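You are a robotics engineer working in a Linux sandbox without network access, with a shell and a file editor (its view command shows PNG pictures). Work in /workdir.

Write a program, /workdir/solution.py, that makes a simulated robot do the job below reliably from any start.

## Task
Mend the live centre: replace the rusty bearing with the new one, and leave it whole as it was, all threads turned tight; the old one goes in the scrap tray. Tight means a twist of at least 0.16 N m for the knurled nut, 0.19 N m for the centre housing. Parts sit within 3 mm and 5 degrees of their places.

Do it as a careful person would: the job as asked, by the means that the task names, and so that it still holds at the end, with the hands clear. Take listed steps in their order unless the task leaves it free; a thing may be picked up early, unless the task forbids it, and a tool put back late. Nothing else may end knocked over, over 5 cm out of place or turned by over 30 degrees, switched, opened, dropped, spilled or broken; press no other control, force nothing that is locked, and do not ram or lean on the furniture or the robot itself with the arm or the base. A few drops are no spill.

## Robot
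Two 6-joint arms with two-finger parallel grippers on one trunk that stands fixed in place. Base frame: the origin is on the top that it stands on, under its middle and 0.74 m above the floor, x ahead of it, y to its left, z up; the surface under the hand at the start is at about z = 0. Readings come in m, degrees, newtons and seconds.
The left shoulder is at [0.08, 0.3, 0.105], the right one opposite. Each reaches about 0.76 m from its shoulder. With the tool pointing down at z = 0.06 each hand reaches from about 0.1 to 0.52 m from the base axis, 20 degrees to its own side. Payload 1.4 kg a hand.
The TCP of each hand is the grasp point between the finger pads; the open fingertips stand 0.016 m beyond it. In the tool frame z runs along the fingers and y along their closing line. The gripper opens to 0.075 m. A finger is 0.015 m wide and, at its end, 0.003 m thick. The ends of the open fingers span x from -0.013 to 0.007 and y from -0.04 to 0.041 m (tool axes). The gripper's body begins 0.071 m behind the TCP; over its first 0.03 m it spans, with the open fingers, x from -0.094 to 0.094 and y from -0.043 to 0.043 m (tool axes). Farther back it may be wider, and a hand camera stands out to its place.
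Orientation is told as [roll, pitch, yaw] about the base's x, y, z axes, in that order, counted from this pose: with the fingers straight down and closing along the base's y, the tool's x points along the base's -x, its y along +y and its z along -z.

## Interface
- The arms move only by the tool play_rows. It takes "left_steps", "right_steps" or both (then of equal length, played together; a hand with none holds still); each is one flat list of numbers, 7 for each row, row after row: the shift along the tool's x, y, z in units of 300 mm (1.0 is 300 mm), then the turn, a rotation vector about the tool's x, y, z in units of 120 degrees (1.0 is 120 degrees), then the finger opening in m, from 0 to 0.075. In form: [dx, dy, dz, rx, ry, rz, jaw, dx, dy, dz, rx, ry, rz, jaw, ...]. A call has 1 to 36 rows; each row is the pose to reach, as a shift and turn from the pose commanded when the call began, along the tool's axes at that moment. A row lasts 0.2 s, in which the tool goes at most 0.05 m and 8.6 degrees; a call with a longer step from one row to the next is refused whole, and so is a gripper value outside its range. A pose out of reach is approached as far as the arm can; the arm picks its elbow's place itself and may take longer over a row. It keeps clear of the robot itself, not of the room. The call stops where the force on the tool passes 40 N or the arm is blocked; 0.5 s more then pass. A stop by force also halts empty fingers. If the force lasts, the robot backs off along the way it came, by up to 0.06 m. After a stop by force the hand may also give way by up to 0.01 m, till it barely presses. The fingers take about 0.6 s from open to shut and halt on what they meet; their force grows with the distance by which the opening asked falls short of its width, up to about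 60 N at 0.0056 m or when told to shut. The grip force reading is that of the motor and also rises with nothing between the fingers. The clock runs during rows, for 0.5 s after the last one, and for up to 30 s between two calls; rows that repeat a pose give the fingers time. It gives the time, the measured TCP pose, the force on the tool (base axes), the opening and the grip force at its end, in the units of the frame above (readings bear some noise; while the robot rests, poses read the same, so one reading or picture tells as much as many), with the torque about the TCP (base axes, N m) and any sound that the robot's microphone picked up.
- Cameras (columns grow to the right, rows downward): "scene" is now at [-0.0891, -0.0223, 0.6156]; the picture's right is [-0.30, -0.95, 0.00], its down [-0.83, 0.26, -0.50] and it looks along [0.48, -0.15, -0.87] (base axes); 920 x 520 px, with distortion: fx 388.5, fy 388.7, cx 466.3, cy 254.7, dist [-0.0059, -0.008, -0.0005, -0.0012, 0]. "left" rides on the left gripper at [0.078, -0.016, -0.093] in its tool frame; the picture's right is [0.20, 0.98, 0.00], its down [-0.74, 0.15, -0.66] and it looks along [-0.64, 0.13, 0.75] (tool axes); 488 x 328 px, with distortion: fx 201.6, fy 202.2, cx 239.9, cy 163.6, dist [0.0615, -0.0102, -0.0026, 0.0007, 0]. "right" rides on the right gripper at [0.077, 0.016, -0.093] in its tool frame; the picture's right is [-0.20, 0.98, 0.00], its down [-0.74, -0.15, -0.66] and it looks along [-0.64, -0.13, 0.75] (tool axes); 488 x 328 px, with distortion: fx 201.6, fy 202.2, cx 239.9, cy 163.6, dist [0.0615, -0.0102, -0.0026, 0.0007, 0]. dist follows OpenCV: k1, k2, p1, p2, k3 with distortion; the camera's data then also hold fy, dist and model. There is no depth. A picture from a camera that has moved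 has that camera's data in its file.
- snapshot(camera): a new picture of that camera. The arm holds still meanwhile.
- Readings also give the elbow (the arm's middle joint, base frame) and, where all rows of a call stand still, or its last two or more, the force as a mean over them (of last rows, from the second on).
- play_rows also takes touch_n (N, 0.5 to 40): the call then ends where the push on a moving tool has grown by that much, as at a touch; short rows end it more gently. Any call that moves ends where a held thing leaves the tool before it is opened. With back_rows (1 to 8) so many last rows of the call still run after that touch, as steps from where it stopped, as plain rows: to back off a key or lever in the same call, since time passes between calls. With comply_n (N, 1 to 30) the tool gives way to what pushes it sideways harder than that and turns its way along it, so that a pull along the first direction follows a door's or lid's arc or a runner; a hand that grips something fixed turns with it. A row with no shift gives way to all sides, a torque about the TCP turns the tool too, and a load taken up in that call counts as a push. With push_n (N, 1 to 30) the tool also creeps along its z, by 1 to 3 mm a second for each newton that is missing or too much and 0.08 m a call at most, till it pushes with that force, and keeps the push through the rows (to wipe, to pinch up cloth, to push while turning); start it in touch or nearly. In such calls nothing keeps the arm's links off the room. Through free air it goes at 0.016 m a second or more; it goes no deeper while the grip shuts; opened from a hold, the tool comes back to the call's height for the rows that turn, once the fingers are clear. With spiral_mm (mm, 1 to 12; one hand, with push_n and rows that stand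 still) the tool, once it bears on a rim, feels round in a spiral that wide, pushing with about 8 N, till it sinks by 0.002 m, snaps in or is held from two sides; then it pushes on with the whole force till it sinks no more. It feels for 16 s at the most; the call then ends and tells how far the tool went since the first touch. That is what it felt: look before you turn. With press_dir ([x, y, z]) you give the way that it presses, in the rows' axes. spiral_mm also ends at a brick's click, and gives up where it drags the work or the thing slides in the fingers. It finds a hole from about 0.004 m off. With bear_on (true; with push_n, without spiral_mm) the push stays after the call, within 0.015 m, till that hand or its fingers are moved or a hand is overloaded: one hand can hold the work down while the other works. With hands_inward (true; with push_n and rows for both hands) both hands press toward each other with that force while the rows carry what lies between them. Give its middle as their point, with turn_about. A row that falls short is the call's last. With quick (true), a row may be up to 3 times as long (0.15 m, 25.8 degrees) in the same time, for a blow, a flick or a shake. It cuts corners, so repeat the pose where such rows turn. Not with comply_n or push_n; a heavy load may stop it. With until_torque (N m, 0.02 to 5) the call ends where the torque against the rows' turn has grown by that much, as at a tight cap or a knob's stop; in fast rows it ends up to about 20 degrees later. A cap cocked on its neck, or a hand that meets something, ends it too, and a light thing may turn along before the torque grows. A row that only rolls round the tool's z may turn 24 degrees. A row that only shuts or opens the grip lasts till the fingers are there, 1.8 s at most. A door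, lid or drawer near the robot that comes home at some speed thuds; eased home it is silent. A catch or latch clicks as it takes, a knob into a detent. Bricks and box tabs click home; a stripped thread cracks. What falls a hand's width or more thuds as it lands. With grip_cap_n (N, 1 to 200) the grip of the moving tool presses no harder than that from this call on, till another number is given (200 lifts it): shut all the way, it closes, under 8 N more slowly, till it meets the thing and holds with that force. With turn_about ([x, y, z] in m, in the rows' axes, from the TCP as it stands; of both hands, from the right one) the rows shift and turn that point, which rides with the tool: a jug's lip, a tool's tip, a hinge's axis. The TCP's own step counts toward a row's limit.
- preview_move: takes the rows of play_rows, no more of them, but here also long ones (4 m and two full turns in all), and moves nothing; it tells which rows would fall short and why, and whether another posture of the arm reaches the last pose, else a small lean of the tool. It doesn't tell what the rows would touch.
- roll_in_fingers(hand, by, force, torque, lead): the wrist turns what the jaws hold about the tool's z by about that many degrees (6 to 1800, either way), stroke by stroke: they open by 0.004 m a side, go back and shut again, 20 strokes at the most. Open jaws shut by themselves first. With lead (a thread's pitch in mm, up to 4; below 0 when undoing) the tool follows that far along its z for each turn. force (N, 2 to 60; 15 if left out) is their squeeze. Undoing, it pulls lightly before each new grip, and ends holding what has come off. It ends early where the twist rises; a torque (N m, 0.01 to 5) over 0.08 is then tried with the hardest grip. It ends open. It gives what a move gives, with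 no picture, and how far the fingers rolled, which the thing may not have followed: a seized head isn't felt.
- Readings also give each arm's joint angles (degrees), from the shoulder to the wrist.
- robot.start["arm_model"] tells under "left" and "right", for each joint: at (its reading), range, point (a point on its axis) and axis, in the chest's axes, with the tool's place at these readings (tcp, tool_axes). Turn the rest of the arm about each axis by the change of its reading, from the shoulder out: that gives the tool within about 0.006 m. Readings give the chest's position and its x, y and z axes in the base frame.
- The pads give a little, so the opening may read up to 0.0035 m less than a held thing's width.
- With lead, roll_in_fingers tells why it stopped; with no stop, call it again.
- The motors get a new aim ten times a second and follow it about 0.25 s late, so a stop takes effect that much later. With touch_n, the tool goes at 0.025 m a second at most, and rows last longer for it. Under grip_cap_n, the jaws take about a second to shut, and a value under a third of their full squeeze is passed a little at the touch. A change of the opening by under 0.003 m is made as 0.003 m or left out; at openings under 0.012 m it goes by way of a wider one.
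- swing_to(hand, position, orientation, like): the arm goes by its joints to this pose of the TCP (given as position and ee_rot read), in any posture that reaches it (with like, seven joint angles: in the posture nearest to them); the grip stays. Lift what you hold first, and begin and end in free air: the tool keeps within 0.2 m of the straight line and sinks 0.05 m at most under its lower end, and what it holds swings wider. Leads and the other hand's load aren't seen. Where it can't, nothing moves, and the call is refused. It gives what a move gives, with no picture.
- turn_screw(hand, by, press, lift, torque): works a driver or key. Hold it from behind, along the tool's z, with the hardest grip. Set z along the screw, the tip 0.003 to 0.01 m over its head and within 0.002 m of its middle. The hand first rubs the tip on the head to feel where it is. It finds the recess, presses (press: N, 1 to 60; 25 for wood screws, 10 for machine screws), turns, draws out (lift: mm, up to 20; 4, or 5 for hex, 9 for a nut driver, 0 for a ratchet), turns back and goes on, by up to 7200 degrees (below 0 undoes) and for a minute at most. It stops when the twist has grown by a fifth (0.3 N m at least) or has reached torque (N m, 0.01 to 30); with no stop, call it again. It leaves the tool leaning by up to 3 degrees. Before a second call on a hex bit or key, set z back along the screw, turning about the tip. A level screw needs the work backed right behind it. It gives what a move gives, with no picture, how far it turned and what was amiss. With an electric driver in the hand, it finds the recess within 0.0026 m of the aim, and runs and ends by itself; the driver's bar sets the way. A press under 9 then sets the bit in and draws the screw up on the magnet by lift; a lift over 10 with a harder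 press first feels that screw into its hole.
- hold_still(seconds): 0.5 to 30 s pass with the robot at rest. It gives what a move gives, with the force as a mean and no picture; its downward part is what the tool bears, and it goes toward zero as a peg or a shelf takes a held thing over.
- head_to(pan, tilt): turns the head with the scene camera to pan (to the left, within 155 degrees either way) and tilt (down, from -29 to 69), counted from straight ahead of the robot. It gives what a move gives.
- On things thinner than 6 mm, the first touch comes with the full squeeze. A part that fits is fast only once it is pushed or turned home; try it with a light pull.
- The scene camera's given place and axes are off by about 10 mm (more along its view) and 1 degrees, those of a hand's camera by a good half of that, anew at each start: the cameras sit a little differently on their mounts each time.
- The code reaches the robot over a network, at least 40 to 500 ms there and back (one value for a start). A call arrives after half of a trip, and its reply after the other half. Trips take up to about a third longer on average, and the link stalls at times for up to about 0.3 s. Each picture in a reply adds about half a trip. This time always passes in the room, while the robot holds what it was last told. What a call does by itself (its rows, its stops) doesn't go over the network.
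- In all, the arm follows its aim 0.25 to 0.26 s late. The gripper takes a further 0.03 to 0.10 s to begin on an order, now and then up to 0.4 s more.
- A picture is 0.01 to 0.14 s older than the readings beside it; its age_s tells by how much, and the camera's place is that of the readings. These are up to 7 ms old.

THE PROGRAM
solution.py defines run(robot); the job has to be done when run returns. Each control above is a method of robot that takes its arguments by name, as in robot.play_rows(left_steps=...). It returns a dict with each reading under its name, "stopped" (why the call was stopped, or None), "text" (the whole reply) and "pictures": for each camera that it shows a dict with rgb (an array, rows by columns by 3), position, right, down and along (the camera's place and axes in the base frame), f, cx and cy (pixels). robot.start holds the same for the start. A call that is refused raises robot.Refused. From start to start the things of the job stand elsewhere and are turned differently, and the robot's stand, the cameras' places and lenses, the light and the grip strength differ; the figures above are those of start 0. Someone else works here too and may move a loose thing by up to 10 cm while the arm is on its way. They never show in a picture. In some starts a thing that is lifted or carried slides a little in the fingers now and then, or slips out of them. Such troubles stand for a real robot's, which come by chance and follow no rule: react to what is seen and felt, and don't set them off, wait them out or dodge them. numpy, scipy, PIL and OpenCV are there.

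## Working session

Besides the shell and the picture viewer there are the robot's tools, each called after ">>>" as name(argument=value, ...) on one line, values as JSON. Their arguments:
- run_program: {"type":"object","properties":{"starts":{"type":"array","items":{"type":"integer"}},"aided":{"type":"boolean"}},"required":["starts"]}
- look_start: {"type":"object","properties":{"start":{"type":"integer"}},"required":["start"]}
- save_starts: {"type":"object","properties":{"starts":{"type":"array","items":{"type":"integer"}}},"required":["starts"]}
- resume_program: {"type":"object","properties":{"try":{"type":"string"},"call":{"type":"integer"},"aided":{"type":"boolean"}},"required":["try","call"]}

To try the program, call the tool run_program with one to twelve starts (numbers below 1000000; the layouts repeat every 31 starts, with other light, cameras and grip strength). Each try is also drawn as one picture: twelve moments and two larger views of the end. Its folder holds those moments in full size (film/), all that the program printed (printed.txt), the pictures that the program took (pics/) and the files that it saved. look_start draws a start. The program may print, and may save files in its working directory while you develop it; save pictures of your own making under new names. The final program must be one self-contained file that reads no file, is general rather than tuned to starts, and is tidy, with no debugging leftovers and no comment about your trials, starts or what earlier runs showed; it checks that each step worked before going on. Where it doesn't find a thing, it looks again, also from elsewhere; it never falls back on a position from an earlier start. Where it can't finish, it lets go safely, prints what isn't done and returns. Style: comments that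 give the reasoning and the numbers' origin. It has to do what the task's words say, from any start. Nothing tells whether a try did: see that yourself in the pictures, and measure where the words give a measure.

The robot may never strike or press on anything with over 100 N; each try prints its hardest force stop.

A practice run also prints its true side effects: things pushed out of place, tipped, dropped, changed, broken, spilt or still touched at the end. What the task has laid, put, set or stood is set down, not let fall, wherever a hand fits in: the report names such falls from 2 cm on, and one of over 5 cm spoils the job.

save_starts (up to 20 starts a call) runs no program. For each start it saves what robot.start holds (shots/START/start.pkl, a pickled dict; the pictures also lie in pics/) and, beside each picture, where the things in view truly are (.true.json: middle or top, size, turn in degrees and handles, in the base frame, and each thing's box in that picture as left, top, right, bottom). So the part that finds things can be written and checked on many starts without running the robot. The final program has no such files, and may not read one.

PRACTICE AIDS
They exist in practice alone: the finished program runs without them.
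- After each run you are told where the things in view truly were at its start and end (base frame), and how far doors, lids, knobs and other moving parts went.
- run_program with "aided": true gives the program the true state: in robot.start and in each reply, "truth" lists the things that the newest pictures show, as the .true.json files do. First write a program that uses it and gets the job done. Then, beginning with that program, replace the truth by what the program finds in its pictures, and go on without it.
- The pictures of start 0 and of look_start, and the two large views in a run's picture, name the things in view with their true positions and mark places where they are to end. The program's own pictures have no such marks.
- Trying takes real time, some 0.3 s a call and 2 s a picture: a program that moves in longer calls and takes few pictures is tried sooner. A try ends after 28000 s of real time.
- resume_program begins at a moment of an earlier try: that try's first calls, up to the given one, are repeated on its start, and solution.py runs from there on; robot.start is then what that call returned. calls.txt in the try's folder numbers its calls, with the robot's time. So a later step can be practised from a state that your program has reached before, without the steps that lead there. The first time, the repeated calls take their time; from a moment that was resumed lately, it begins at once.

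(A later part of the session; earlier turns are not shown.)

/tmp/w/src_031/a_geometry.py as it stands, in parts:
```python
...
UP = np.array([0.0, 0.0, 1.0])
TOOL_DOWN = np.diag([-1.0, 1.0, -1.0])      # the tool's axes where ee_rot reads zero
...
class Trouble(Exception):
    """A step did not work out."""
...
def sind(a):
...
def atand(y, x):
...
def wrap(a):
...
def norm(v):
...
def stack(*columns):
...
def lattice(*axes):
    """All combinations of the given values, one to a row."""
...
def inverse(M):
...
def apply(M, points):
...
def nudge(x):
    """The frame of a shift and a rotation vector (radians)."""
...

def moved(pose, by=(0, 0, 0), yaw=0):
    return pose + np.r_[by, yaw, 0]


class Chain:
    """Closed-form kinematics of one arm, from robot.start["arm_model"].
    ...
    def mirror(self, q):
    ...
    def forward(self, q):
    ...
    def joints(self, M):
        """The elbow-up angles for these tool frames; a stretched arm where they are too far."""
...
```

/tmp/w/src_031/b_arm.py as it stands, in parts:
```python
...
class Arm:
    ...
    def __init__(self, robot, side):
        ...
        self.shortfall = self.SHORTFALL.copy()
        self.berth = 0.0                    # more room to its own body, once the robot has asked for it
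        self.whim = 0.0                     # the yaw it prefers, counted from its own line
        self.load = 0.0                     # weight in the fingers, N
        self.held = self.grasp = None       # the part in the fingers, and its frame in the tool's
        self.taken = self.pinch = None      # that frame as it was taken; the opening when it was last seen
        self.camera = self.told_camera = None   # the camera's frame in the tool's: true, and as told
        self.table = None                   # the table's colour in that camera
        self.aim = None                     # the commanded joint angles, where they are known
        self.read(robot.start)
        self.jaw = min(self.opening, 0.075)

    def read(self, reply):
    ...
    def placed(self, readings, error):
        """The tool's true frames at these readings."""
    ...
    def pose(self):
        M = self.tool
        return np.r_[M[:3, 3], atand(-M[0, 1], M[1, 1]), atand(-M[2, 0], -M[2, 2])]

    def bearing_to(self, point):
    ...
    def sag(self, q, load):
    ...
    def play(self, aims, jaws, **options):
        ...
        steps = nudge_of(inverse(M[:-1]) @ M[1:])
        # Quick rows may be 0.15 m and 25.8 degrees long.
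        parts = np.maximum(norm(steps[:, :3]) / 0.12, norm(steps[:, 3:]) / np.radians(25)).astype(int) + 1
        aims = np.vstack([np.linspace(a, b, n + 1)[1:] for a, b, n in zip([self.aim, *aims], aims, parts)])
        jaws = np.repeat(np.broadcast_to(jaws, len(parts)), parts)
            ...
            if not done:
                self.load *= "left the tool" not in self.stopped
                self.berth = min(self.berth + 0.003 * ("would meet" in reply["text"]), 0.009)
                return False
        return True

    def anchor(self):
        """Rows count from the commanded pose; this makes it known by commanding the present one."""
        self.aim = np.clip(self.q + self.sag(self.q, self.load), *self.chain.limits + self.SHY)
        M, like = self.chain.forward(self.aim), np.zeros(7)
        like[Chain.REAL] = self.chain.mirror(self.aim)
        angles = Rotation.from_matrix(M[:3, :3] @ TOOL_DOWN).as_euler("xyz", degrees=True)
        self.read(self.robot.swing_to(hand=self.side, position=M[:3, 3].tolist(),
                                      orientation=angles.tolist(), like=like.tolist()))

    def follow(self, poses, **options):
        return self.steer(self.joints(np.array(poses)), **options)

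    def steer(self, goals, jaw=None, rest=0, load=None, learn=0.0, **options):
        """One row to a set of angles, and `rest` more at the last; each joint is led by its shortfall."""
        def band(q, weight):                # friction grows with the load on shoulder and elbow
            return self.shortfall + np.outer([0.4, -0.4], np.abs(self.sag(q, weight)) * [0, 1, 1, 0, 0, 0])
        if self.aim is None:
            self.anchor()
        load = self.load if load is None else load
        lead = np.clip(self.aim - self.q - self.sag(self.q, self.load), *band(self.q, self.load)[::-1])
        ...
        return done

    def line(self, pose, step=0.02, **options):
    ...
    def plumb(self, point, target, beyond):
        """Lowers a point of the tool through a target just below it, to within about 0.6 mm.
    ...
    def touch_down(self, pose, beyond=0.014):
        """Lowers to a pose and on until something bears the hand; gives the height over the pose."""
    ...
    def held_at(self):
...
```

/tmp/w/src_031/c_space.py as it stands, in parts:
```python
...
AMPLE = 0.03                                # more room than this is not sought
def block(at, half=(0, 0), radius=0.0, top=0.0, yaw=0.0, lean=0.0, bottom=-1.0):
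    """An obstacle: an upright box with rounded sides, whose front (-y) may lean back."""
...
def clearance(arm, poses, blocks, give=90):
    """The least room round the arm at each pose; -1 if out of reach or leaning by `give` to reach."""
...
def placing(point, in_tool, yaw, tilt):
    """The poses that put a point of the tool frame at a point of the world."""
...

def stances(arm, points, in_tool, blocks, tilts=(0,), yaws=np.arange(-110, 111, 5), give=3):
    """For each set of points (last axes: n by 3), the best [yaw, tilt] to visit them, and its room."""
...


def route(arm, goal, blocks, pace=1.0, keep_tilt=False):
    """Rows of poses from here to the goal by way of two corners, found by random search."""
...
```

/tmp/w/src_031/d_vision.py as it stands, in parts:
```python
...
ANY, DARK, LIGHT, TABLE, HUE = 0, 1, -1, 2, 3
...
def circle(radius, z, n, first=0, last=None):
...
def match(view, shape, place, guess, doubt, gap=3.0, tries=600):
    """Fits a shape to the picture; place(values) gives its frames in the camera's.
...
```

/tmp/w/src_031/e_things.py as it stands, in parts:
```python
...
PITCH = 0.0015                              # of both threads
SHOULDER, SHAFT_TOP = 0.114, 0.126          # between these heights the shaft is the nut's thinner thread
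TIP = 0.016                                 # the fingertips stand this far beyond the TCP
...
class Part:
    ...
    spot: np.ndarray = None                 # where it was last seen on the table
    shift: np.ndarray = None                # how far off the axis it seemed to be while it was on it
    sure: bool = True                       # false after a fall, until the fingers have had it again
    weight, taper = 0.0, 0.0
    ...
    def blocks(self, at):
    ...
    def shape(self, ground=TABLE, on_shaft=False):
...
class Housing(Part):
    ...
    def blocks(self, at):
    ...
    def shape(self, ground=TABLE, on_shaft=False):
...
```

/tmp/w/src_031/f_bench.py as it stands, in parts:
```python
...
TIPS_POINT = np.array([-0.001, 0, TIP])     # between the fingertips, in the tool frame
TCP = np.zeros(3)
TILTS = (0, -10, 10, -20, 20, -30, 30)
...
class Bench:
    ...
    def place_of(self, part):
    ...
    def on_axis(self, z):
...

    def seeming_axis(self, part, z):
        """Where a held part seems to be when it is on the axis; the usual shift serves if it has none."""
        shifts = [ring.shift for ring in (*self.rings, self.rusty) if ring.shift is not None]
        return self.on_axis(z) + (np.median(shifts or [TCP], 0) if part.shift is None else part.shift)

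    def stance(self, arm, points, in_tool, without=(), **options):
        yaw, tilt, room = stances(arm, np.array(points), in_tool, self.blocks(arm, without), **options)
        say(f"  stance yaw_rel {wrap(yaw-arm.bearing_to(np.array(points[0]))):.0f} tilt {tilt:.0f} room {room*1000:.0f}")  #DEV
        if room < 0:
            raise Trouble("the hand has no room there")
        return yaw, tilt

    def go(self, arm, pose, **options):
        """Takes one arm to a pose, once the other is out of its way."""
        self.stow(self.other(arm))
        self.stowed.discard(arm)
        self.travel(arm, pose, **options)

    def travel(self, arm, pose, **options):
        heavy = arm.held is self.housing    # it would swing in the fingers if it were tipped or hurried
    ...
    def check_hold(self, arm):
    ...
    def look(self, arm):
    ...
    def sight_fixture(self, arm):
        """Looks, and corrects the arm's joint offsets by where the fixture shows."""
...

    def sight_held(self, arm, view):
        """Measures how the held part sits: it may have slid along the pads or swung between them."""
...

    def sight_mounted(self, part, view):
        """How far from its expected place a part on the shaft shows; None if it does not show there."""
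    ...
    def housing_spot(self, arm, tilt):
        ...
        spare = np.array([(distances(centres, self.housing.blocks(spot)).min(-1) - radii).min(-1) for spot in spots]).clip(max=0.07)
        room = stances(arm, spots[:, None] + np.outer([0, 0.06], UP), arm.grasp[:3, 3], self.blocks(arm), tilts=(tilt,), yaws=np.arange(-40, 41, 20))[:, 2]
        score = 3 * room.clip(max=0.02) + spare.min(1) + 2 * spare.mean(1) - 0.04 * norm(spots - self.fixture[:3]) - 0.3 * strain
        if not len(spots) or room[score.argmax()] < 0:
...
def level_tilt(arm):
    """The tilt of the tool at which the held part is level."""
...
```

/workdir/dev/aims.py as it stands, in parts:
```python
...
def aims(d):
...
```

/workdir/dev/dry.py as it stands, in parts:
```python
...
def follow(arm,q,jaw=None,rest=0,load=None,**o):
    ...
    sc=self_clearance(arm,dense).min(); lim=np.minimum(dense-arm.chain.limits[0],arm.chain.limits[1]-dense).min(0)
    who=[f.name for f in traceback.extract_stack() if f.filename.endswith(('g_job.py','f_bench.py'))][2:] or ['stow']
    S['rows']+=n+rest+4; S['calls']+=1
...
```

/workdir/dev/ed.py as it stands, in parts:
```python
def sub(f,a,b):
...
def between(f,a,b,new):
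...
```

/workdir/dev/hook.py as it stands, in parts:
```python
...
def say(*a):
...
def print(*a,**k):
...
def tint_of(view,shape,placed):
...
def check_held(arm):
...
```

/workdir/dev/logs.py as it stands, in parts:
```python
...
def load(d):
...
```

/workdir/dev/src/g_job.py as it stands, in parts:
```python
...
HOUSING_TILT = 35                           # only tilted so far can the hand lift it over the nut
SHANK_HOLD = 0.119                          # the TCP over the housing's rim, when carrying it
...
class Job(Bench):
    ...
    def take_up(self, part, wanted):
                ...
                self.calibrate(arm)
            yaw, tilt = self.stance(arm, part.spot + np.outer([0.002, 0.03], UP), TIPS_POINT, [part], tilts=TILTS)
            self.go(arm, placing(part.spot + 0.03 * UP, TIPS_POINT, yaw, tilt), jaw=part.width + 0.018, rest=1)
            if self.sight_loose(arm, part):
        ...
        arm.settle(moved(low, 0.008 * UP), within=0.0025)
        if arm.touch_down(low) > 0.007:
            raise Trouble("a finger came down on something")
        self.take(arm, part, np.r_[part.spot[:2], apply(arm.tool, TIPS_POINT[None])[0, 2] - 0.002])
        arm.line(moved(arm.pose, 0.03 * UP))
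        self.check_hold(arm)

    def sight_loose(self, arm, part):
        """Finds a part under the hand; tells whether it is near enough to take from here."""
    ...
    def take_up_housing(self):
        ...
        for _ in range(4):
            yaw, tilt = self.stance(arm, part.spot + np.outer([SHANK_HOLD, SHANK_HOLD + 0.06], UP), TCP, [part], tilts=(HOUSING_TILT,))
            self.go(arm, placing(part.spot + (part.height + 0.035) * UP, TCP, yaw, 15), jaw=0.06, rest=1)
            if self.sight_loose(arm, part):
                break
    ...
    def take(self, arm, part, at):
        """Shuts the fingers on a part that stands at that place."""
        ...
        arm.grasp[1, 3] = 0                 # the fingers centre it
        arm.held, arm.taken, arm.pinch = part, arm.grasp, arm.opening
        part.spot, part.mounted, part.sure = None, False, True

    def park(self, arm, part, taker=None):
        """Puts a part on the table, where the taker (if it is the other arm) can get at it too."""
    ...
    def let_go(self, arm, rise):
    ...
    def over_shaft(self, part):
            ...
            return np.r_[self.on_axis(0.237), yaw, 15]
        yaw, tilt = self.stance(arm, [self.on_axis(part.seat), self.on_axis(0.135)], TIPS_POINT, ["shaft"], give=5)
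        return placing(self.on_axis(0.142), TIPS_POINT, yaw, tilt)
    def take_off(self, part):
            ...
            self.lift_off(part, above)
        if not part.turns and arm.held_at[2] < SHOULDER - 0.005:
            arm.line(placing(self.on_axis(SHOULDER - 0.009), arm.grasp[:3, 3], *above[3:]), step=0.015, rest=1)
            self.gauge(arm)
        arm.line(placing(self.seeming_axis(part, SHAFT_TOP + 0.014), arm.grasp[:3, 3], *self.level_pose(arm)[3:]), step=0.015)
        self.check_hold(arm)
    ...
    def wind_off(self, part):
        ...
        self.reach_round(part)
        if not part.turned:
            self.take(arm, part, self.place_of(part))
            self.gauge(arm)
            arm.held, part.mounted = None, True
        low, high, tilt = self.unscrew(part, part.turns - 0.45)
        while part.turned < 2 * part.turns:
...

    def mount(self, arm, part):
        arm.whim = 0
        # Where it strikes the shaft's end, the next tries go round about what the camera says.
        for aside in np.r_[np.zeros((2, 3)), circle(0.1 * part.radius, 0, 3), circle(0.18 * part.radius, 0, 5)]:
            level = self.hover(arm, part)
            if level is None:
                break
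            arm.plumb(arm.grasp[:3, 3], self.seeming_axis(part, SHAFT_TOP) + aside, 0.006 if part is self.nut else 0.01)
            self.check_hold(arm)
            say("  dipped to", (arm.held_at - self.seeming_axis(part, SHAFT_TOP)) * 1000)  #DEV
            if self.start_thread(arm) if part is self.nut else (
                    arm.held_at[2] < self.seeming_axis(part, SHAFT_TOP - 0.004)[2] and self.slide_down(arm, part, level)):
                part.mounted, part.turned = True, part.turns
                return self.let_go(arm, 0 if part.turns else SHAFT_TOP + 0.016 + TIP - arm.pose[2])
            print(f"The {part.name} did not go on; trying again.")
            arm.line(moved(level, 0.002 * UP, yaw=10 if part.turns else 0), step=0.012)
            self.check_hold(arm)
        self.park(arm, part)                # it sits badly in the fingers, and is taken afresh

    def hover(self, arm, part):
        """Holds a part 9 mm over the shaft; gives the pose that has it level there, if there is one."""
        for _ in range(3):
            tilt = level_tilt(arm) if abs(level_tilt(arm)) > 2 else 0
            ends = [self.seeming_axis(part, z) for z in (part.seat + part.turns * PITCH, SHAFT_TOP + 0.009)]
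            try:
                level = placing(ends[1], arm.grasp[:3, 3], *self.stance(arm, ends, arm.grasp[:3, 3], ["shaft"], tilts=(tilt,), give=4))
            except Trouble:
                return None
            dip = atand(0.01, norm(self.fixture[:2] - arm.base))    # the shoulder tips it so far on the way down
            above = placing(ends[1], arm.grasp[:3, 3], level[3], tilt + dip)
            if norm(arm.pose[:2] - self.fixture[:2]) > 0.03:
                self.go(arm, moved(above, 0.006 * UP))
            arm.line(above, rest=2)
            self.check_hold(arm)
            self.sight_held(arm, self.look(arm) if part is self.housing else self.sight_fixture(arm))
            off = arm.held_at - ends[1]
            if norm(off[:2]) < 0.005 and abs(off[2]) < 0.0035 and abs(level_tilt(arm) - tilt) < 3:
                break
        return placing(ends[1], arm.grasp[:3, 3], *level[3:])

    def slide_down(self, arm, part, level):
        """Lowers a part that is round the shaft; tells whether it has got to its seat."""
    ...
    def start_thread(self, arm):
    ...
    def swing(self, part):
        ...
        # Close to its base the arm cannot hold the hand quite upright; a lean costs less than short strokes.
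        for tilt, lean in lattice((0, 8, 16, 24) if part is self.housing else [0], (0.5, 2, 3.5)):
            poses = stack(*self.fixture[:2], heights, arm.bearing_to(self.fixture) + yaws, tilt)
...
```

```bash
cat > /tmp/w/reachmap.py <<'E'
import sys,pickle,builtins; sys.path[:0]=['/workdir/dev','/workdir/dev/src']
builtins.say=lambda *a:None
from g_job import *
class R: start=pickle.load(open('/workdir/shots/4/start.pkl','rb'))
R.start=pickle.load(open('/workdir/shots/4/start.pkl','rb'))
if 'arm_model' not in R.start: print('no model')
J=Job(R); J.fixture=np.array([2,0,0,0.]); J.leaflet=np.array([3,0,0,0.]); J.wall=block((5,5))
for p in J.parts: p.mounted=False
xs=np.arange(-0.14,0.27,0.015); ys=np.arange(-0.52,0.01,0.015)
P=lattice(xs,ys,[0])
def room(tilts,yaws):
    out=[]
    for arm in J.arms:
        out.append(np.concatenate([stances(arm,c[:,None]+np.outer([0.002,0.03],UP),TIPS_POINT,J.blocks(arm),tilts=tilts,yaws=yaws)[:,2] for c in np.array_split(P,30)]))
    return np.array(out).reshape(2,len(xs),len(ys))
for tilts,yaws in [(TILTS,np.arange(-110,111,10)),((0,-10,10,-20,20,-30,30,-37,40),np.arange(-115,116,10))]:
    r=room(tilts,yaws)
    print('      '+''.join(f'{y*100:4.0f}' for y in ys[::-1]))
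    for i in range(len(xs))[::-1]:
        print(f'{xs[i]*100:5.1f} '+''.join(('   .' if r[1,i,j]>0.008 else '   L' if r[0,i,j]>0.008 else f'{max(r[:,i,j].max()*1000,-99):4.0f}') for j in range(len(ys))[::-1]))
E
cd /tmp/w; time python3 reachmap.py
```

```text
         1  -1  -2  -4  -5  -7  -8 -10 -11 -13 -14 -16 -17 -19 -20 -22 -23 -25 -26 -28 -29 -31 -32 -34 -35 -37 -38 -40 -41 -43 -44 -46 -48 -49 -50 -52
 26.5    .   .   .   .   .   .   .   .   .   .   .   .   .   .   .   .   .   .   .   .   .   .   .   .   .   .   .   .   .   .   .   .   .   .   .   .
 25.0    .   .   .   .   .   .   .   .   .   .   .   .   .   .   .   .   .   .   .   .   .   .   .   .   .   .   .   .   .   .   .   .   .   .   .   .
 23.5    .   .   .   .   .   .   .   .   .   .   .   .   .   .   .   .   .   .   .   .   .   .   .   .   .   .   .   .   .   .   .   .   .   .   .   .
 22.0    .   .   .   .   .   .   .   .   .   .   .   .   .   .   .   .   .   .   .   .   .   .   .   .   .   .   .   .   .   .   .   .   .   .   .   .
 20.5    .   .   .   .   .   .   .   .   .   .   .   .   .   .   .   .   .   .   .   .   .   .   .   .   .   .   .   .   .   .   .   .   .   .   .   .
 19.0    .   .   .   .   .   .   .   .   .   .   .   .   .   .   .   .   .   .   .   .   .   .   .   .   .   .   .   .   .   .   .   .   .   .   .   .
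 17.5    .   .   .   .   .   .   .   .   .   .   .   .   .   .   .   .   .   .   .   .   .   .   .   .   .   .   .   .   .   .   .   .   .   .   .   .
 16.0    .   .   .   .   .   .   .   .   .   .   .   .   .   .   .   .   .   .   .   .   .   .   .   .   .   .   .   .   .   .   .   .   .   .   .   .
 14.5    .   .   .   .   .   .   .   .   .   .   .   .   .   .   .   .   .   .   .   8   7   8   5   .   8   .   .   .   .   .   .   .   .   .   .   .
 13.0    .   .   .   .   .   .   .   .   .   .   .   .   .   .   .   .   .   8   1 -14 -10 -10 -10   2   5   8   .   .   .   .   .   .   .   .   .   .
 11.5    .   .   .   .   .   .   .   .   .   .   .   .   .   .   .   .   7  -2 -14 -16 -15 -15 -12 -17 -16  -6   8   .   .   .   .   .   .   .   .   .
 10.0    .   .   .   .   .   .   .   .   .   .   .   .   .   .   .  -4  -6  -6 -16 -17 -15 -19 -20 -20 -20 -15   3   8   .   .   .   .   .   .   .   .
  8.5    5   8   L   .   .   .   .   .   .   .   .   .   .   7   4 -10 -16 -17 -18 -22 -24 -23 -21 -20 -21 -15 -15   6   .   .   .   .   .   .   .   .
  7.0    8  -0   4   6   L   .   .   .   .   .   .   .   .   6 -14 -14 -19 -18 -21 -22 -26 -24 -23 -20 -20 -20 -16  -6   5   .   .   .   .   .   .   .
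  5.5  -12 -13 -12  -4   6   L   .   .   .   .   .   .   .   0 -15 -16 -15 -15 -22 -22 -28 -28 -24 -20 -16 -15 -15  -3   8   .   .   .   .   .   .   .
  4.0  -14 -13 -12 -12  -2   L   .   .   .   .   .   .   2  -3 -12 -15 -20 -20 -20 -20 -23 -25 -24 -17 -17 -15  -8  -6   5   .   .   .   .   .   .   .
  2.5  -15 -15 -15 -15  -7   7   L   .   .   .   .   .   5  -0   7 -15 -16 -22 -20 -20 -22 -16 -35 -16 -15 -15  -2   .   7   .   .   .   .   .   .   .
  1.0  -15 -15 -15 -15 -12  -0   L   .   .   .   .   .   .   .   .   4 -16 -19 -17 -17 -18 -15 -15 -22  -3  -4   7   .   .   .   .   .   .   .   .   .
 -0.5  -15 -15 -15 -15 -10  -5   4   .   .   .   .   .   .   .   .   5   5 -11  -2 -12 -13  -6 -13 -23   0   8   .   .   .   .   .   .   .   .   .   .
 -2.0  -15 -15 -15 -15 -10   0   .   .   .   .   .   .   .   .   .   .   8   8   8   5   3   3  -3  -1   5   8   .   .   .   .   .   .   .   .   .   .
 -3.5  -15 -15 -12 -12  -6   3   .   .   .   .   .   .   .   .   .   .   .   .   .   .   .   .   .   5   3   1   .   .   .   .   .   .   .   .   .   .
 -5.0  -12 -12  -7  -5   5   .   .   .   .   .   .   .   .   .   .   .   .   .   .   .   .   .   .   .   .   .   .   .   .   .   .   .   .   .   .   .
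 -6.5   -3  -3  -0   6   .   .   .   .   .   .   .   .   .   .   .   .   .   .   .   .   .   .   .   .   .   .   .   .   .   .   .   .   .   .   .   .
 -8.0    8   8   .   .   .   .   .   .   .   .   .   .   .   .   .   .   .   .   .   .   .   .   .   .   .   .   .   .   .   .   .   .   .   .   .   .
 -9.5    .   .   .   .   .   .   .   .   .   .   .   .   .   .   .   .   .   .   .   .   .   .   .   .   .   .   .   .   .   .   .   .   .   .   .   .
-11.0    .   .   .   .   .   .   .   .   .   .   .   .   .   .   .   .   .   .   .   .   .   .   .   .   .   .   .   .   .   .   .   .   .   .   .   .
-12.5    .   .   .   .   .   .   .   .   .   .   .   .   .   .   .   .   .   .   .   .   .   .   .   .   .   .   .   .   .   .   .   .   .   .   .   .
-14.0    .   .   .   .   .   .   .   .   .   .   .   .   .   .   .   .   .   .   .   .   .   .   .   .   .   .   .   .   .   .   .   .   .   .   .   .
         1  -1  -2  -4  -5  -7  -8 -10 -11 -13 -14 -16 -17 -19 -20 -22 -23 -25 -26 -28 -29 -31 -32 -34 -35 -37 -38 -40 -41 -43 -44 -46 -48 -49 -50 -52
 26.5    .   .   .   .   .   .   .   .   .   .   .   .   .   .   .   .   .   .   .   .   .   .   .   .   .   .   .   .   .   .   .   .   .   .   .   .
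 25.0    .   .   .   .   .   .   .   .   .   .   .   .   .   .   .   .   .   .   .   .   .   .   .   .   .   .   .   .   .   .   .   .   .   .   .   .
 23.5    .   .   .   .   .   .   .   .   .   .   .   .   .   .   .   .   .   .   .   .   .   .   .   .   .   .   .   .   .   .   .   .   .   .   .   .
 22.0    .   .   .   .   .   .   .   .   .   .   .   .   .   .   .   .   .   .   .   .   .   .   .   .   .   .   .   .   .   .   .   .   .   .   .   .
 20.5    .   .   .   .   .   .   .   .   .   .   .   .   .   .   .   .   .   .   .   .   .   .   .   .   .   .   .   .   .   .   .   .   .   .   .   .
 19.0    .   .   .   .   .   .   .   .   .   .   .   .   .   .   .   .   .   .   .   .   .   .   .   .   .   .   .   .   .   .   .   .   .   .   .   .
 17.5    .   .   .   .   .   .   .   .   .   .   .   .   .   .   .   .   .   .   .   .   .   .   .   .   .   .   .   .   .   .   .   .   .   .   .   .
 16.0    .   .   .   .   .   .   .   .   .   .   .   .   .   .   .   .   .   .   .   .   .   .   .   .   .   .   .   .   .   .   .   .   .   .   .   .
 14.5    .   .   .   .   .   .   .   .   .   .   .   .   .   .   .   .   .   .   6   8   8   8   8   7   1   .   .   .   .   .   .   .   .   .   .   .
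 13.0    .   .   .   .   .   .   .   .   .   .   .   .   .   .   .   .   .   8   3  -2  -6  -6  -1   4   6   8   .   .   .   .   .   .   .   .   .   .
 11.5    .   .   .   .   .   .   .   .   .   .   .   .   .   .   .   .   6  -1 -14 -15 -18 -17 -14 -16  -4  -2   8   .   .   .   .   .   .   .   .   .
 10.0    .   .   .   .   .   .   .   .   .   .   .   .   .   .   .  -4  -8 -14 -18 -15 -17 -17 -20 -20 -20 -15   2   8   .   .   .   .   .   .   .   .
  8.5    .   L   L   .   .   .   .   .   .   .   .   .   .   5  -1  -6 -18 -17 -16 -17 -20 -20 -20 -20 -23 -18 -15   6   .   .   .   .   .   .   .   .
  7.0    L   .   .   .   .   .   .   .   .   .   .   .   .   3 -13 -14 -18 -20 -20 -26 -26 -25 -20 -24 -20 -19 -15  -2   7   .   .   .   .   .   .   .
  5.5  -12 -12   4   .   .   .   .   .   .   .   .   .   .   1 -15 -16 -15 -20 -20 -28 -29 -29 -25 -20 -18 -18 -15  -6   8   .   .   .   .   .   .   .
  4.0  -12 -12 -12 -12   .   5   .   .   .   .   .   .   7  -2 -12 -15 -19 -20 -20 -24 -28 -20 -30 -17 -15 -15  -3  -5   6   .   .   .   .   .   .   .
  2.5  -15 -15 -15 -15  -2   3   L   .   .   .   .   .   3   1  -1 -15 -18 -22 -21 -18 -20 -17 -36 -20  -9 -15  -2   .   .   .   .   .   .   .   .   .
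  1.0  -15 -15 -15 -15  -3   5   .   .   .   .   .   .   .   7   6   3 -15 -20 -15 -19 -16 -16 -15  -9 -14   1   .   .   .   .   .   .   .   .   .   .
 -0.5  -15 -15 -15 -15 -13   .   .   .   .   .   .   .   .   .   .   7   3   1  -1  -7  -9  -9  -7  -4  -2  -3   .   .   .   .   .   .   .   .   .   .
 -2.0  -15 -15 -15 -15  -8   1   .   .   .   .   .   .   .   .   .   .   6   8   8   6   5  -1  -1  -7   3   8   .   .   .   .   .   .   .   .   .   .
 -3.5  -15 -15 -12 -12  -4   6   .   .   .   .   .   .   .   .   .   .   .   .   .   .   .   .   6   8   3   4   .   .   .   .   .   .   .   .   .   .
 -5.0  -12 -12 -11  -5   3   .   .   .   .   .   .   .   .   .   .   .   .   .   .   .   .   .   .   .   .   .   .   .   .   .   .   .   .   .   .   .
 -6.5   -4  -3   0   4   .   .   .   .   .   .   .   .   .   .   .   .   .   .   .   .   .   .   .   .   .   .   .   .   .   .   .   .   .   .   .   .
 -8.0    .   .   .   .   .   .   .   .   .   .   .   .   .   .   .   .   .   .   .   .   .   .   .   .   .   .   .   .   .   .   .   .   .   .   .   .
 -9.5    .   .   .   .   .   .   .   .   .   .   .   .   .   .   .   .   .   .   .   .   .   .   .   .   .   .   .   .   .   .   .   .   .   .   .   .
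-11.0    .   .   .   .   .   .   .   .   .   .   .   .   .   .   .   .   .   .   .   .   .   .   .   .   .   .   .   .   .   .   .   .   .   .   .   .
-12.5    .   .   .   .   .   .   .   .   .   .   .   .   .   .   .   .   .   .   .   .   .   .   .   .   .   .   .   .   .   .   .   .   .   .   .   .
-14.0    .   .   .   .   .   .   .   .   .   .   .   .   .   .   .   .   .   .   .   .   .   .   .   .   .   .   .   .   .   .   .   .   .   .   .   .
real	0m43.053s
user	0m38.098s
sys	0m5.087s
```

```bash
cd /workdir/runs; for s in 61 55; do grep -n -B16 -A14 "finger came down" 031_start$s/out.txt | cut -c1-230; echo; done
```

```text
461-  feet [0.98: o0.98 c0.86 t1.00] [0.004, 0.0014, 0.0082, -0.0018, 0.0075, -0.0121]
462-  watch [0.48: o0.68 c0.32 t0.48] [-0.0879, -0.0913, 0.0012, 0.0]
463-  spy centre housing [0.40: o0.40 c0.49 t0.68] [0.2966, -0.0439, 0.0001, -0.0] tint [-0.89 -0.22 -0.05]
464-=== new bearing: mount
465-  stance yaw_rel 40 tilt 10 room 6
466-    #210 t=360.2 play_ r n=16 p=[86.1, -157.0, 45.6] e=[2.3, -6.4, 129.1] F=[0.8, -0.4, 0.8] Tz=-0.03 o=0.0528 g=0.0 
467-    #211 snapshot right
468-  loose new bearing [1.00: o1.00 c1.00 t0.67] [0.0658, -0.1356, 0.0007, -0.0] off [-0.63  1.43  0.69] tint [-0.32 -1.13 -0.11]
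469-    #212 t=361.2 play_ r n=5 p=[86.2, -156.1, 44.6] e=[2.2, -6.5, 129.2] F=[0.1, -0.5, 2.0] Tz=0.01 o=0.0528 g=0.0 ["right hand out of reach, approached as far as the arm can: row 1 (row 1: the arm would meet the robot's body;
470-    #213 t=362.0 swing r n=0 p=[85.9, -156.4, 44.7] e=[2.4, -6.5, 129.1] F=[-0.1, -0.9, 0.0] Tz=0.01 o=0.0528 g=0.2 
471-    #214 t=362.9 play_ r n=5 p=[85.8, -156.1, 43.4] e=[2.3, -6.6, 129.1] F=[0.6, -0.9, 2.0] Tz=0.02 o=0.0528 g=0.1 ["right hand out of reach, approached as far as the arm can: row 1 (row 1: the arm would meet the robot's body;
472-    #215 t=363.7 swing r n=0 p=[85.7, -156.0, 43.5] e=[2.3, -6.7, 129.0] F=[0.6, -0.4, -0.9] Tz=-0.02 o=0.0528 g=0.1 
473-    #216 t=364.5 play_ r n=3 p=[86.2, -155.8, 43.2] e=[2.3, -6.7, 128.9] F=[-0.1, 1.2, 1.4] Tz=0.0 o=0.0528 g=0.0 ["right hand out of reach, approached as far as the arm can: row 1 (row 1: the arm would meet the robot's body; 
474-    #217 t=365.3 swing r n=0 p=[85.9, -155.8, 43.3] e=[2.3, -6.7, 129.0] F=[0.1, -0.3, -0.1] Tz=-0.02 o=0.0528 g=0.1 
475-    #218 t=366.1 play_ r n=7 p=[86.1, -155.8, 43.0] e=[2.2, -6.6, 128.9] F=[0.8, -1.0, 1.1] Tz=0.03 o=0.0528 g=0.1 ["right hand out of reach, approached as far as the arm can: row 1 (row 1: the arm would meet the robot's body;
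476-  touch: over 26.9 depth 5 side [-0.44 -1.1 ]
477:PRINT New bearing: a finger came down on something; trying again.
478-=== new bearing: mount
479-    #219 t=366.9 swing r n=0 p=[85.9, -156.0, 43.0] e=[2.3, -6.6, 129.0] F=[-0.2, 0.1, 0.3] Tz=-0.02 o=0.0528 g=0.1 
480-    #220 t=368.2 play_ r n=3 p=[86.0, -155.5, 43.0] e=[1.9, -6.7, 128.9] F=[1.1, 1.6, 1.8] Tz=-0.02 o=0.0557 g=0.0 
481-    #221 t=369.2 play_ r n=2 p=[84.8, -152.3, 62.2] e=[1.4, -7.2, 128.9] F=[1.1, -0.6, -1.3] Tz=0.03 o=0.0557 g=0.1 
482-    #222 t=370.3 head_ r n=0 p=[84.8, -153.5, 62.4] e=[1.6, -7.0, 128.8] F=[0.7, 0.2, -2.1] Tz=0.02 o=0.0557 g=0.1 
483-    #223 snapshot scene
484-  feet [0.96: o0.96 c0.74 t1.00] [0.0045, 0.0011, 0.0083, -0.0023, 0.0067, -0.0117]
485-  watch [0.49: o0.67 c0.33 t0.39] [-0.0878, -0.0914, 0.0009, 0.0]
486-  spy centre housing [0.42: o0.42 c0.50 t0.62] [0.296, -0.0442, 0.0001, 0.0] tint [-0.75 -0.21 -0.05]
487-  stance yaw_rel -40 tilt 10 room 0
488-    #224 t=374.5 play_ r n=14 p=[79.4, -156.9, 43.9] e=[-3.1, -6.8, 49.9] F=[-0.4, -0.1, 0.9] Tz=0.03 o=0.0528 g=0.0 
489-    #225 snapshot right
490-  loose new bearing [1.00: o1.00 c1.00 t0.76] [0.0684, -0.135, -0.0002, -0.0] off [ 2.62  0.65 -0.87] tint [-0.3  -1.04 -0.11]
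491-    #226 t=376.4 play_ r n=5 p=[83.3, -154.9, 21.0] e=[-3.2, -6.7, 49.9] F=[-1.7, -0.4, 2.0] Tz=-0.02 o=0.0528 g=0.1 

467-    #204 t=398.4 play_ l n=3 p=[85.1, -69.7, 26.4] e=[-2.4, 3.7, 28.1] F=[2.6, -3.2, 1.7] Tz=-0.05 o=0.0493 g=0.0 
468-    #205 t=399.8 play_ l n=3 p=[88.1, -67.7, 56.8] e=[-0.6, 3.1, 28.2] F=[-0.4, -0.5, -1.0] Tz=0.03 o=0.0493 g=0.0 
469-=== new bearing: mount
470-  stance yaw_rel -60 tilt 0 room 11
471-    #206 t=403.4 play_ l n=13 p=[261.4, 245.2, 418.6] e=[-7.6, -67.6, -7.5] F=[-0.7, -1.9, -2.9] Tz=0.07 o=0.0403 g=0.0 
472-    #207 t=407.7 play_ r n=14 p=[78.7, -43.2, 53.3] e=[2.8, -1.5, 22.1] F=[0.8, 0.2, 1.7] Tz=0.04 o=0.0528 g=0.1 
473-    #208 snapshot right
474-  loose new bearing [1.00: o1.00 c1.00 t0.59] [0.0885, -0.0597, -0.0002, 0.0] off [-2.35 -2.51 -3.48] tint [-0.37 -1.14 -0.1 ]
475-    #209 t=409.4 play_ r n=5 p=[75.0, -46.1, 37.4] e=[2.9, -0.6, 22.0] F=[-0.4, 1.1, 1.5] Tz=0.01 o=0.0528 g=0.1 ["right hand out of reach, approached as far as the arm can: row 2 (row 2: the arm would meet the robot's body; s
476-    #210 t=410.5 swing r n=0 p=[75.8, -45.8, 37.6] e=[2.9, -0.7, 22.0] F=[0.1, -0.5, -0.1] Tz=0.01 o=0.0528 g=0.1 
477-    #211 t=411.5 play_ r n=3 p=[74.9, -46.3, 34.8] e=[3.1, -0.7, 22.0] F=[0.6, -1.3, 1.8] Tz=0.0 o=0.0528 g=0.1 ["right hand out of reach, approached as far as the arm can: row 1 (row 1: the arm would meet the robot's body; sh
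478-    #212 t=412.5 swing r n=0 p=[75.8, -46.0, 35.0] e=[3.1, -0.8, 21.9] F=[1.0, 0.9, -0.1] Tz=-0.02 o=0.0528 g=0.0 
479-    #213 t=413.5 play_ r n=3 p=[74.3, -48.1, 30.8] e=[3.0, -0.6, 22.0] F=[1.0, 0.6, 1.8] Tz=0.05 o=0.0528 g=0.1 ["right hand out of reach, approached as far as the arm can: row 1 (row 1: the arm would meet the robot's body; sh
480-    #214 t=414.6 swing r n=0 p=[75.1, -47.9, 30.9] e=[3.1, -0.8, 21.9] F=[0.1, 0.1, 0.5] Tz=0.0 o=0.0528 g=0.1 
481-    #215 t=415.6 play_ r n=5 p=[74.2, -48.8, 27.7] e=[3.1, -0.7, 21.9] F=[0.7, -0.3, 2.3] Tz=0.04 o=0.0528 g=0.0 ["right hand out of reach, approached as far as the arm can: row 1 (row 1: the arm would meet the robot's body; s
482-  touch: over 9.1 depth 5 side [ 0.18 -4.44]
483:PRINT New bearing: a finger came down on something; trying again.
484-=== new bearing: mount
485-    #216 t=416.6 swing r n=0 p=[74.7, -48.3, 27.7] e=[3.2, -0.9, 22.0] F=[-0.3, 0.1, -0.8] Tz=-0.02 o=0.0528 g=0.1 
486-    #217 t=418.1 play_ r n=3 p=[75.6, -49.9, 27.2] e=[3.2, -0.9, 21.8] F=[0.2, 2.5, 0.6] Tz=-0.03 o=0.0556 g=0.1 
487-    #218 t=419.7 play_ r n=4 p=[76.0, -52.7, 61.7] e=[3.5, -0.6, 21.7] F=[-1.1, 0.4, -2.4] Tz=-0.03 o=0.0556 g=0.1 
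488-    #219 t=421.0 head_ r n=0 p=[76.0, -52.7, 61.9] e=[3.5, -0.6, 21.7] F=[-0.6, 0.7, -1.2] Tz=-0.03 o=0.0556 g=0.0 
489-    #220 snapshot scene
490-  feet [1.00: o1.00 c0.97 t1.00] [-0.0003, 0.006, -0.0082, -0.0163, 0.0012, 0.0112]
491-  stance yaw_rel 110 tilt 0 room 14
492-    #221 t=425.6 play_ r n=13 p=[260.3, -238.2, 423.6] e=[3.9, -68.3, 11.2] F=[-0.9, 1.6, -3.0] Tz=-0.06 o=0.0395 g=0.0 
493-    #222 t=429.4 play_ l n=13 p=[84.9, -69.6, 51.5] e=[-1.1, 2.9, 27.7] F=[0.8, -0.6, 1.8] Tz=-0.02 o=0.0532 g=0.0 
494-    #223 snapshot left
495-  loose new bearing [1.00: o1.00 c1.00 t0.62] [0.0917, -0.0568, 0.0029, -0.0] off [3.12 2.89 3.  ] tint [-0.38 -1.14 -0.1 ]
496-    #224 t=431.8 play_ l n=5 p=[83.6, -66.2, 32.1] e=[-1.5, 3.1, 27.0] F=[0.4, 0.4, 0.1] Tz=0.04 o=0.0532 g=0.0 
497-    #225 t=433.3 play_ l n=3 p=[88.1, -64.7, 29.7] e=[-1.3, 3.2, 27.4] F=[-0.7, -0.8, 1.8] Tz=0.02 o=0.0532 g=0.0 
```

```bash
cd /workdir/dev && python3 - <<'E'
from ed import *
# --- arm: splitting, balking, anchoring
sub('b_arm.py','''        # Quick rows may be 0.15 m and 25.8 degrees long.
        parts = np.maximum(norm(steps[:, :3]) / 0.12, norm(steps[:, 3:]) / np.radians(25)).astype(int) + 1
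''','''        # Quick rows may be 0.15 m and 25.8 degrees long; a row that is split comes out a little longer.
        sizes = np.maximum(norm(steps[:, :3]) / 0.12, norm(steps[:, 3:]) / np.radians(25))
        parts = np.where(sizes < 1, 1, 1.3 * sizes + 1).astype(int)
''')
sub('b_arm.py','''                self.load *= "left the tool" not in self.stopped
                self.berth = min(self.berth + 0.003 * ("would meet" in reply["text"]), 0.009)
                return False
        return True
''','''                self.load *= "left the tool" not in self.stopped
                if "would meet" in reply["text"]:
                    self.balk(aims[-1])
                return False
        return True

    def balk(self, aim):
        """The robot keeps wider of its own body than was reckoned; such a pose is avoided from now on."""
        self.berth = min(self.berth + 0.003, 0.009)
        self.barred.append(pose_of(self.placed(aim, self.error)))
        if norm(self.pose[:3] - self.barred[-1][:3]) > 0.02:     # an aim leads the hand by up to 1 cm
            raise Trouble("the arm would meet the robot's own body")
''')
between('b_arm.py','    def anchor(self):','    def follow(','''    def anchor(self):
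        """Rows count from the commanded pose; this makes it known by commanding the present one."""
        self.aim = np.clip(self.q + self.sag(self.q, self.load), *self.chain.limits + self.SHY)
        M, like = self.chain.forward(self.aim), np.zeros(7)
        like[Chain.REAL] = self.chain.mirror(self.aim)
        angles = Rotation.from_matrix(M[:3, :3] @ TOOL_DOWN).as_euler("xyz", degrees=True)
        try:
            self.read(self.robot.swing_to(hand=self.side, position=M[:3, 3].tolist(),
                                          orientation=angles.tolist(), like=like.tolist()))
            self.adrift = False
        except self.robot.Refused:          # too near its own body: right to a degree until the next move
            self.adrift = True

''')
sub('b_arm.py','''        if self.aim is None:
            self.anchor()
''','''        if self.aim is None or self.adrift:
            self.anchor()
''')
sub('b_arm.py','''        self.aim = None                     # the commanded joint angles, where they are known
''','''        self.aim, self.adrift = None, True  # the commanded joint angles; whether they are only a guess
''')
sub('b_arm.py','''        self.berth = 0.0                    # more room to its own body, once the robot has asked for it
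''','''        self.berth, self.barred = 0.0, []   # more room to its own body, and the poses that taught it
''')
sub('b_arm.py','''        self.taken = self.pinch = None      # that frame as it was taken; the opening when it was last seen
''','''        self.taken = self.pinch = None      # that frame as it was taken; the opening when it was last seen
        self.at_shaft = False               # what it holds is round the shaft or right over it
''')
sub('b_arm.py','''        M = self.tool
        return np.r_[M[:3, 3], atand(-M[0, 1], M[1, 1]), atand(-M[2, 0], -M[2, 2])]
''','''        return pose_of(self.tool)
''')
sub('a_geometry.py','''def moved(pose''','''def pose_of(M):
    return np.r_[M[:3, 3], atand(-M[0, 1], M[1, 1]), atand(-M[2, 0], -M[2, 2])]


def moved(pose''')
between('c_space.py','def stances(','def route(','''def stances(arm, points, in_tool, blocks, tilts=(0,), yaws=np.arange(-110, 111, 5), give=3, tilted=0):
    """For each set of points (last axes: n by 3), the best [yaw, tilt] to visit them, and its room.

    At each point the hand may be `tilted` by so much more.
    """
    yaw, tilt = lattice(yaws, tilts).T
    absolute = arm.bearing_to(points[..., :1, :]) + yaw
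    poses = placing(points[..., None, :, :], in_tool, absolute[..., None], tilt[:, None] + tilted)
    room = clearance(arm, poses, blocks, give).min(-1)
    # With room enough, an upright hand in line with the arm is the most exact.
    score = np.minimum(room, AMPLE) - 4e-5 * np.abs(yaw - arm.whim) - 4e-4 * np.abs(tilt - tilts[0])
    for bad in arm.barred:
        score -= 0.008 * ((norm(poses[..., :3] - bad[:3]) < 0.04) & (norm(wrap(poses[..., 3:] - bad[3:]) * [1, 2.5]) < 22)).any(-1)
    best = np.argmax(score, -1)[..., None]
    return stack(*(np.take_along_axis(np.broadcast_to(v, room.shape), best, -1)[..., 0] for v in (absolute, tilt, room)))


''')
# --- bench
between('f_bench.py','    def seeming_axis(','    def go(','''    def seeming_axis(self, part, z):
        """Where a held part seems to be when it is on the axis; a ring goes by the last three that were gauged."""
        gauged = [part] if part is self.housing else [*self.rings, self.new]
        return self.on_axis(z) + np.median([p.shift for p in gauged if p.shift is not None][:3] or [TCP], 0)

    def least_tilt(self):
        """Over the shaft joint 4 may run out; a ring that is to stay level there is held with this tilt."""
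        arm = self.arm
        upright = np.r_[self.on_axis(SHAFT_TOP + 0.027), arm.bearing_to(self.fixture), 0]
        return max(pose_of(arm.placed(arm.joints(upright), arm.error))[4], 0)

    def stance(self, arm, points, in_tool, without=(), **options):
        yaw, tilt, room = stances(arm, np.array(points), in_tool, self.blocks(arm, without), **options)
        say(f"  stance yaw_rel {wrap(yaw-arm.bearing_to(np.array(points[0]))):.0f} tilt {tilt:.0f} room {room*1000:.0f}")  #DEV
        if room < -0.003 - arm.berth:       # the balls stand out so far beyond the true hand
            raise Trouble("the hand has no room there")
        return yaw, tilt

''')
sub('f_bench.py','''        self.stowed.discard(arm)
        self.travel(arm, pose, **options)
''','''        self.stowed.discard(arm)
        arm.at_shaft = False
        self.travel(arm, pose, **options)
''')
between('f_bench.py','    def sight_held(','    def sight_mounted(','''    def fit_held(self, arm, view, guess, doubt, tries=1200):
        """The held part's frame in the tool's, and the share of its outline that bears this out."""
        seen = match(view, arm.held.shape(ANY), lambda x: inverse(arm.camera) @ guess @ nudge(x), np.zeros(6), doubt, tries=tries)
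        say("  held", arm.held.name, seen, tint_of(view, arm.held.shape(ANY), inverse(arm.camera) @ guess @ nudge(seen.values)))  #DEV
        return guess @ nudge(seen.values), seen.outline     # its colour says little in the hand's shadow

    def sight_taken(self, arm, height_doubt):
        """The camera looks down at 40 degrees, so it cannot tell ahead from up.  While the ring still
        lies on the table its height is known, and a picture tells where it sits across the pads."""
        grasp, share = self.fit_held(arm, self.look(arm), arm.taken, [0.0025, 0.0005, height_doubt, 0.005, 0.005, 0.001])
        if share > 0.6:
            arm.grasp = arm.taken = grasp
        say("  taken", arm.grasp[:3, 3] * 1000)  #DEV

    def sight_held(self, arm, view):
        """Measures how far the held part has slid down; the housing may also have swung between the pads."""
        heavy = arm.held is self.housing
        grasp, share = self.fit_held(arm, view, arm.taken, [0.003, 0.0005, 0.002, 0.005, 0.07, 0.001] if heavy else
                                     [0.0004, 0.0003, 0.003, 0.005, 0.01, 0.001])
        if heavy and (share < 0.8 or abs(arm.opening - arm.pinch) > 0.0009):
            wider = self.fit_held(arm, view, arm.grasp, [0.012, 0.001, 0.02, 0.01, 0.15, 0.001], 6000)
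            if wider[1] > max(share + 0.1, 0.65):
                grasp, share = wider
                arm.taken = grasp
        if share > 0.65:
            arm.grasp = grasp
        arm.pinch = arm.opening
        say("  grasp", arm.grasp[:3, 3] * 1000, "level at", round(level_tilt(arm), 1))  #DEV
        check_held(arm)  #DEV

    def gauge(self, arm):
        """Half a pixel at the plate is millimetres at the shaft's top.  A held ring that is round the
        shaft is known to be on its axis, so it shows how far the camera is out up there."""
        arm.line(arm.pose)
        self.sight_fixture(arm)
        arm.held.shift = arm.held_at - self.on_axis(arm.held_at[2])
        say("  gauged", arm.held.name, arm.held.shift * 1000)  #DEV
        check_held(arm)  #DEV

''')
sub('f_bench.py','''        room = stances(arm, spots[:, None] + np.outer([0, 0.06], UP), arm.grasp[:3, 3], self.blocks(arm), tilts=(tilt,), yaws=np.arange(-40, 41, 20))[:, 2]
''','''        room = stances(arm, spots[:, None] + np.outer([0, 0.06, 0.07], UP), arm.grasp[:3, 3], self.blocks(arm), tilts=(tilt,),
                       yaws=np.arange(-40, 41, 20), tilted=[0, 0, -20])[:, 2]
''')
# --- job
sub('g_job.py','''            yaw, tilt = self.stance(arm, part.spot + np.outer([0.002, 0.03], UP), TIPS_POINT, [part], tilts=TILTS)
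''','''            tilts = np.add(TILTS, self.least_tilt() if arm is self.arm else 0)
            yaw, tilt = self.stance(arm, part.spot + np.outer([0.002, 0.03], UP), TIPS_POINT, [part], tilts=tilts)
''')
sub('g_job.py','''        if arm.touch_down(low) > 0.007:
            raise Trouble("a finger came down on something")
        self.take(arm, part, np.r_[part.spot[:2], apply(arm.tool, TIPS_POINT[None])[0, 2] - 0.002])
''','''        if arm.touch_down(low) > 0.007:
            raise Trouble("a finger came down on something")
        touched = arm.aim is not None       # else the robot stopped it short
        table = apply(arm.tool, TIPS_POINT[None])[0, 2] - 0.002 - 0.006 * abs(sind(tilt))
        self.take(arm, part, np.r_[part.spot[:2], table] if touched else part.spot)
        self.sight_taken(arm, 0.0004 if touched else 0.002)
''')
sub('g_job.py','''            yaw, tilt = self.stance(arm, part.spot + np.outer([SHANK_HOLD, SHANK_HOLD + 0.06], UP), TCP, [part], tilts=(HOUSING_TILT,))
            self.go(arm, placing(part.spot + (part.height + 0.035) * UP, TCP, yaw, 15), jaw=0.06, rest=1)
''','''            way = part.spot + np.outer([SHANK_HOLD, SHANK_HOLD + 0.06, part.height + 0.035], UP)
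            yaw, tilt = self.stance(arm, way, TCP, [part], tilts=(HOUSING_TILT,), tilted=[0, 0, -20], give=10)
            self.go(arm, placing(way[2], TCP, yaw, tilt - 20), jaw=0.06, rest=1)    # less tilted, the camera sees all of it
''')
sub('g_job.py','''        arm.held, arm.taken, arm.pinch = part, arm.grasp, arm.opening
''','''        arm.held, arm.taken, arm.pinch, arm.at_shaft = part, arm.grasp, arm.opening, part.mounted
''')
sub('g_job.py','''TIPS_POINT, ["shaft"], give=5)''','''TIPS_POINT, ["shaft"], tilts=(self.least_tilt(),), give=5)''')
sub('g_job.py','''        if not part.turns and arm.held_at[2] < SHOULDER - 0.005:
            arm.line(placing(self.on_axis(SHOULDER - 0.009), arm.grasp[:3, 3], *above[3:]), step=0.015, rest=1)
            self.gauge(arm)
''','')
sub('g_job.py','''        if not part.turned:
            self.take(arm, part, self.place_of(part))
            self.gauge(arm)
            arm.held, part.mounted = None, True
''','')
between('g_job.py','    def mount(self','    def slide_down(','''    def mount(self, arm, part):
        arm.whim, glanced = 0, np.zeros(3)
        # Where it strikes the shaft's end, the next tries go round about what the camera says, and
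        # against the way in which it glanced off.
        for aside in np.r_[np.zeros((2, 3)), circle(0.1 * part.radius, 0, 3), circle(0.18 * part.radius, 0, 5)]:
            level = self.hover(arm, part)
            if level is None:
                break
            target = self.seeming_axis(part, SHAFT_TOP) + aside - 0.4 * glanced
            arm.plumb(arm.grasp[:3, 3], target, 0.006 if part is self.nut else 0.01)
            self.check_hold(arm)
            glanced = np.clip(arm.held_at - target, -0.004, 0.004) * [1, 1, 0]
            say("  dipped to", (arm.held_at - self.seeming_axis(part, SHAFT_TOP)) * 1000)  #DEV
            if self.start_thread(arm) if part is self.nut else (
                    arm.held_at[2] < target[2] - 0.004 and self.slide_down(arm, part, level)):
                if not part.turns:
                    self.gauge(arm)
                part.mounted, part.turned = True, part.turns
                return self.let_go(arm, 0 if part.turns else SHAFT_TOP + 0.016 + TIP - arm.pose[2])
            print(f"The {part.name} did not go on; trying again.")
            arm.line(moved(level, 0.002 * UP, yaw=10 if part.turns else 0), step=0.012)
            self.check_hold(arm)
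        self.park(arm, part)                # it sits badly in the fingers, and is taken afresh

    def hover(self, arm, part):
        """Holds a part 9 mm over the shaft; gives the pose that has it level there, if there is one."""
        for _ in range(3):
            tilt = level_tilt(arm)
            ends = [self.seeming_axis(part, z) for z in (part.seat + part.turns * PITCH, SHAFT_TOP + 0.009)]
            try:
                level = placing(ends[1], arm.grasp[:3, 3], *self.stance(arm, ends, arm.grasp[:3, 3], ["shaft"], tilts=(tilt,), give=4))
            except Trouble as trouble:
                print(f"Held like this, {trouble}.")
                return None
            dip = atand(0.01, norm(self.fixture[:2] - arm.base))    # the shoulder tips it so far on the way down
            above = placing(ends[1], arm.grasp[:3, 3], level[3], tilt + dip)
            if not arm.at_shaft:
                self.go(arm, moved(above, 0.006 * UP))
            arm.at_shaft = True
            arm.line(above, rest=2)
            self.check_hold(arm)
            self.sight_held(arm, self.look(arm) if part is self.housing else self.sight_fixture(arm))
            off = arm.held_at - ends[1]
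            if norm(off[:2]) < 0.005 and abs(off[2]) < 0.0035 and abs(level_tilt(arm) - tilt) < 3:
                break
        return placing(ends[1], arm.grasp[:3, 3], *level[3:])

''')
sub('g_job.py','''lattice((0, 8, 16, 24) if part is self.housing else [0], (0.5, 2, 3.5))''','''lattice((0, 8, 16, 24) if part is self.housing else (0, 5, 10), (0.5, 2, 3.5))''')
sub('e_things.py','''    shift: np.ndarray = None                # how far off the axis it seemed to be while it was on it
''','''    shift: np.ndarray = None                # how far off the axis it seemed to be when it was on it
''')
E
grep -n "SHOULDER" src/*.py
```

```text
src/e_things.py:7:SHOULDER, SHAFT_TOP = 0.114, 0.126          # between these heights the shaft is the nut's thinner thread
```

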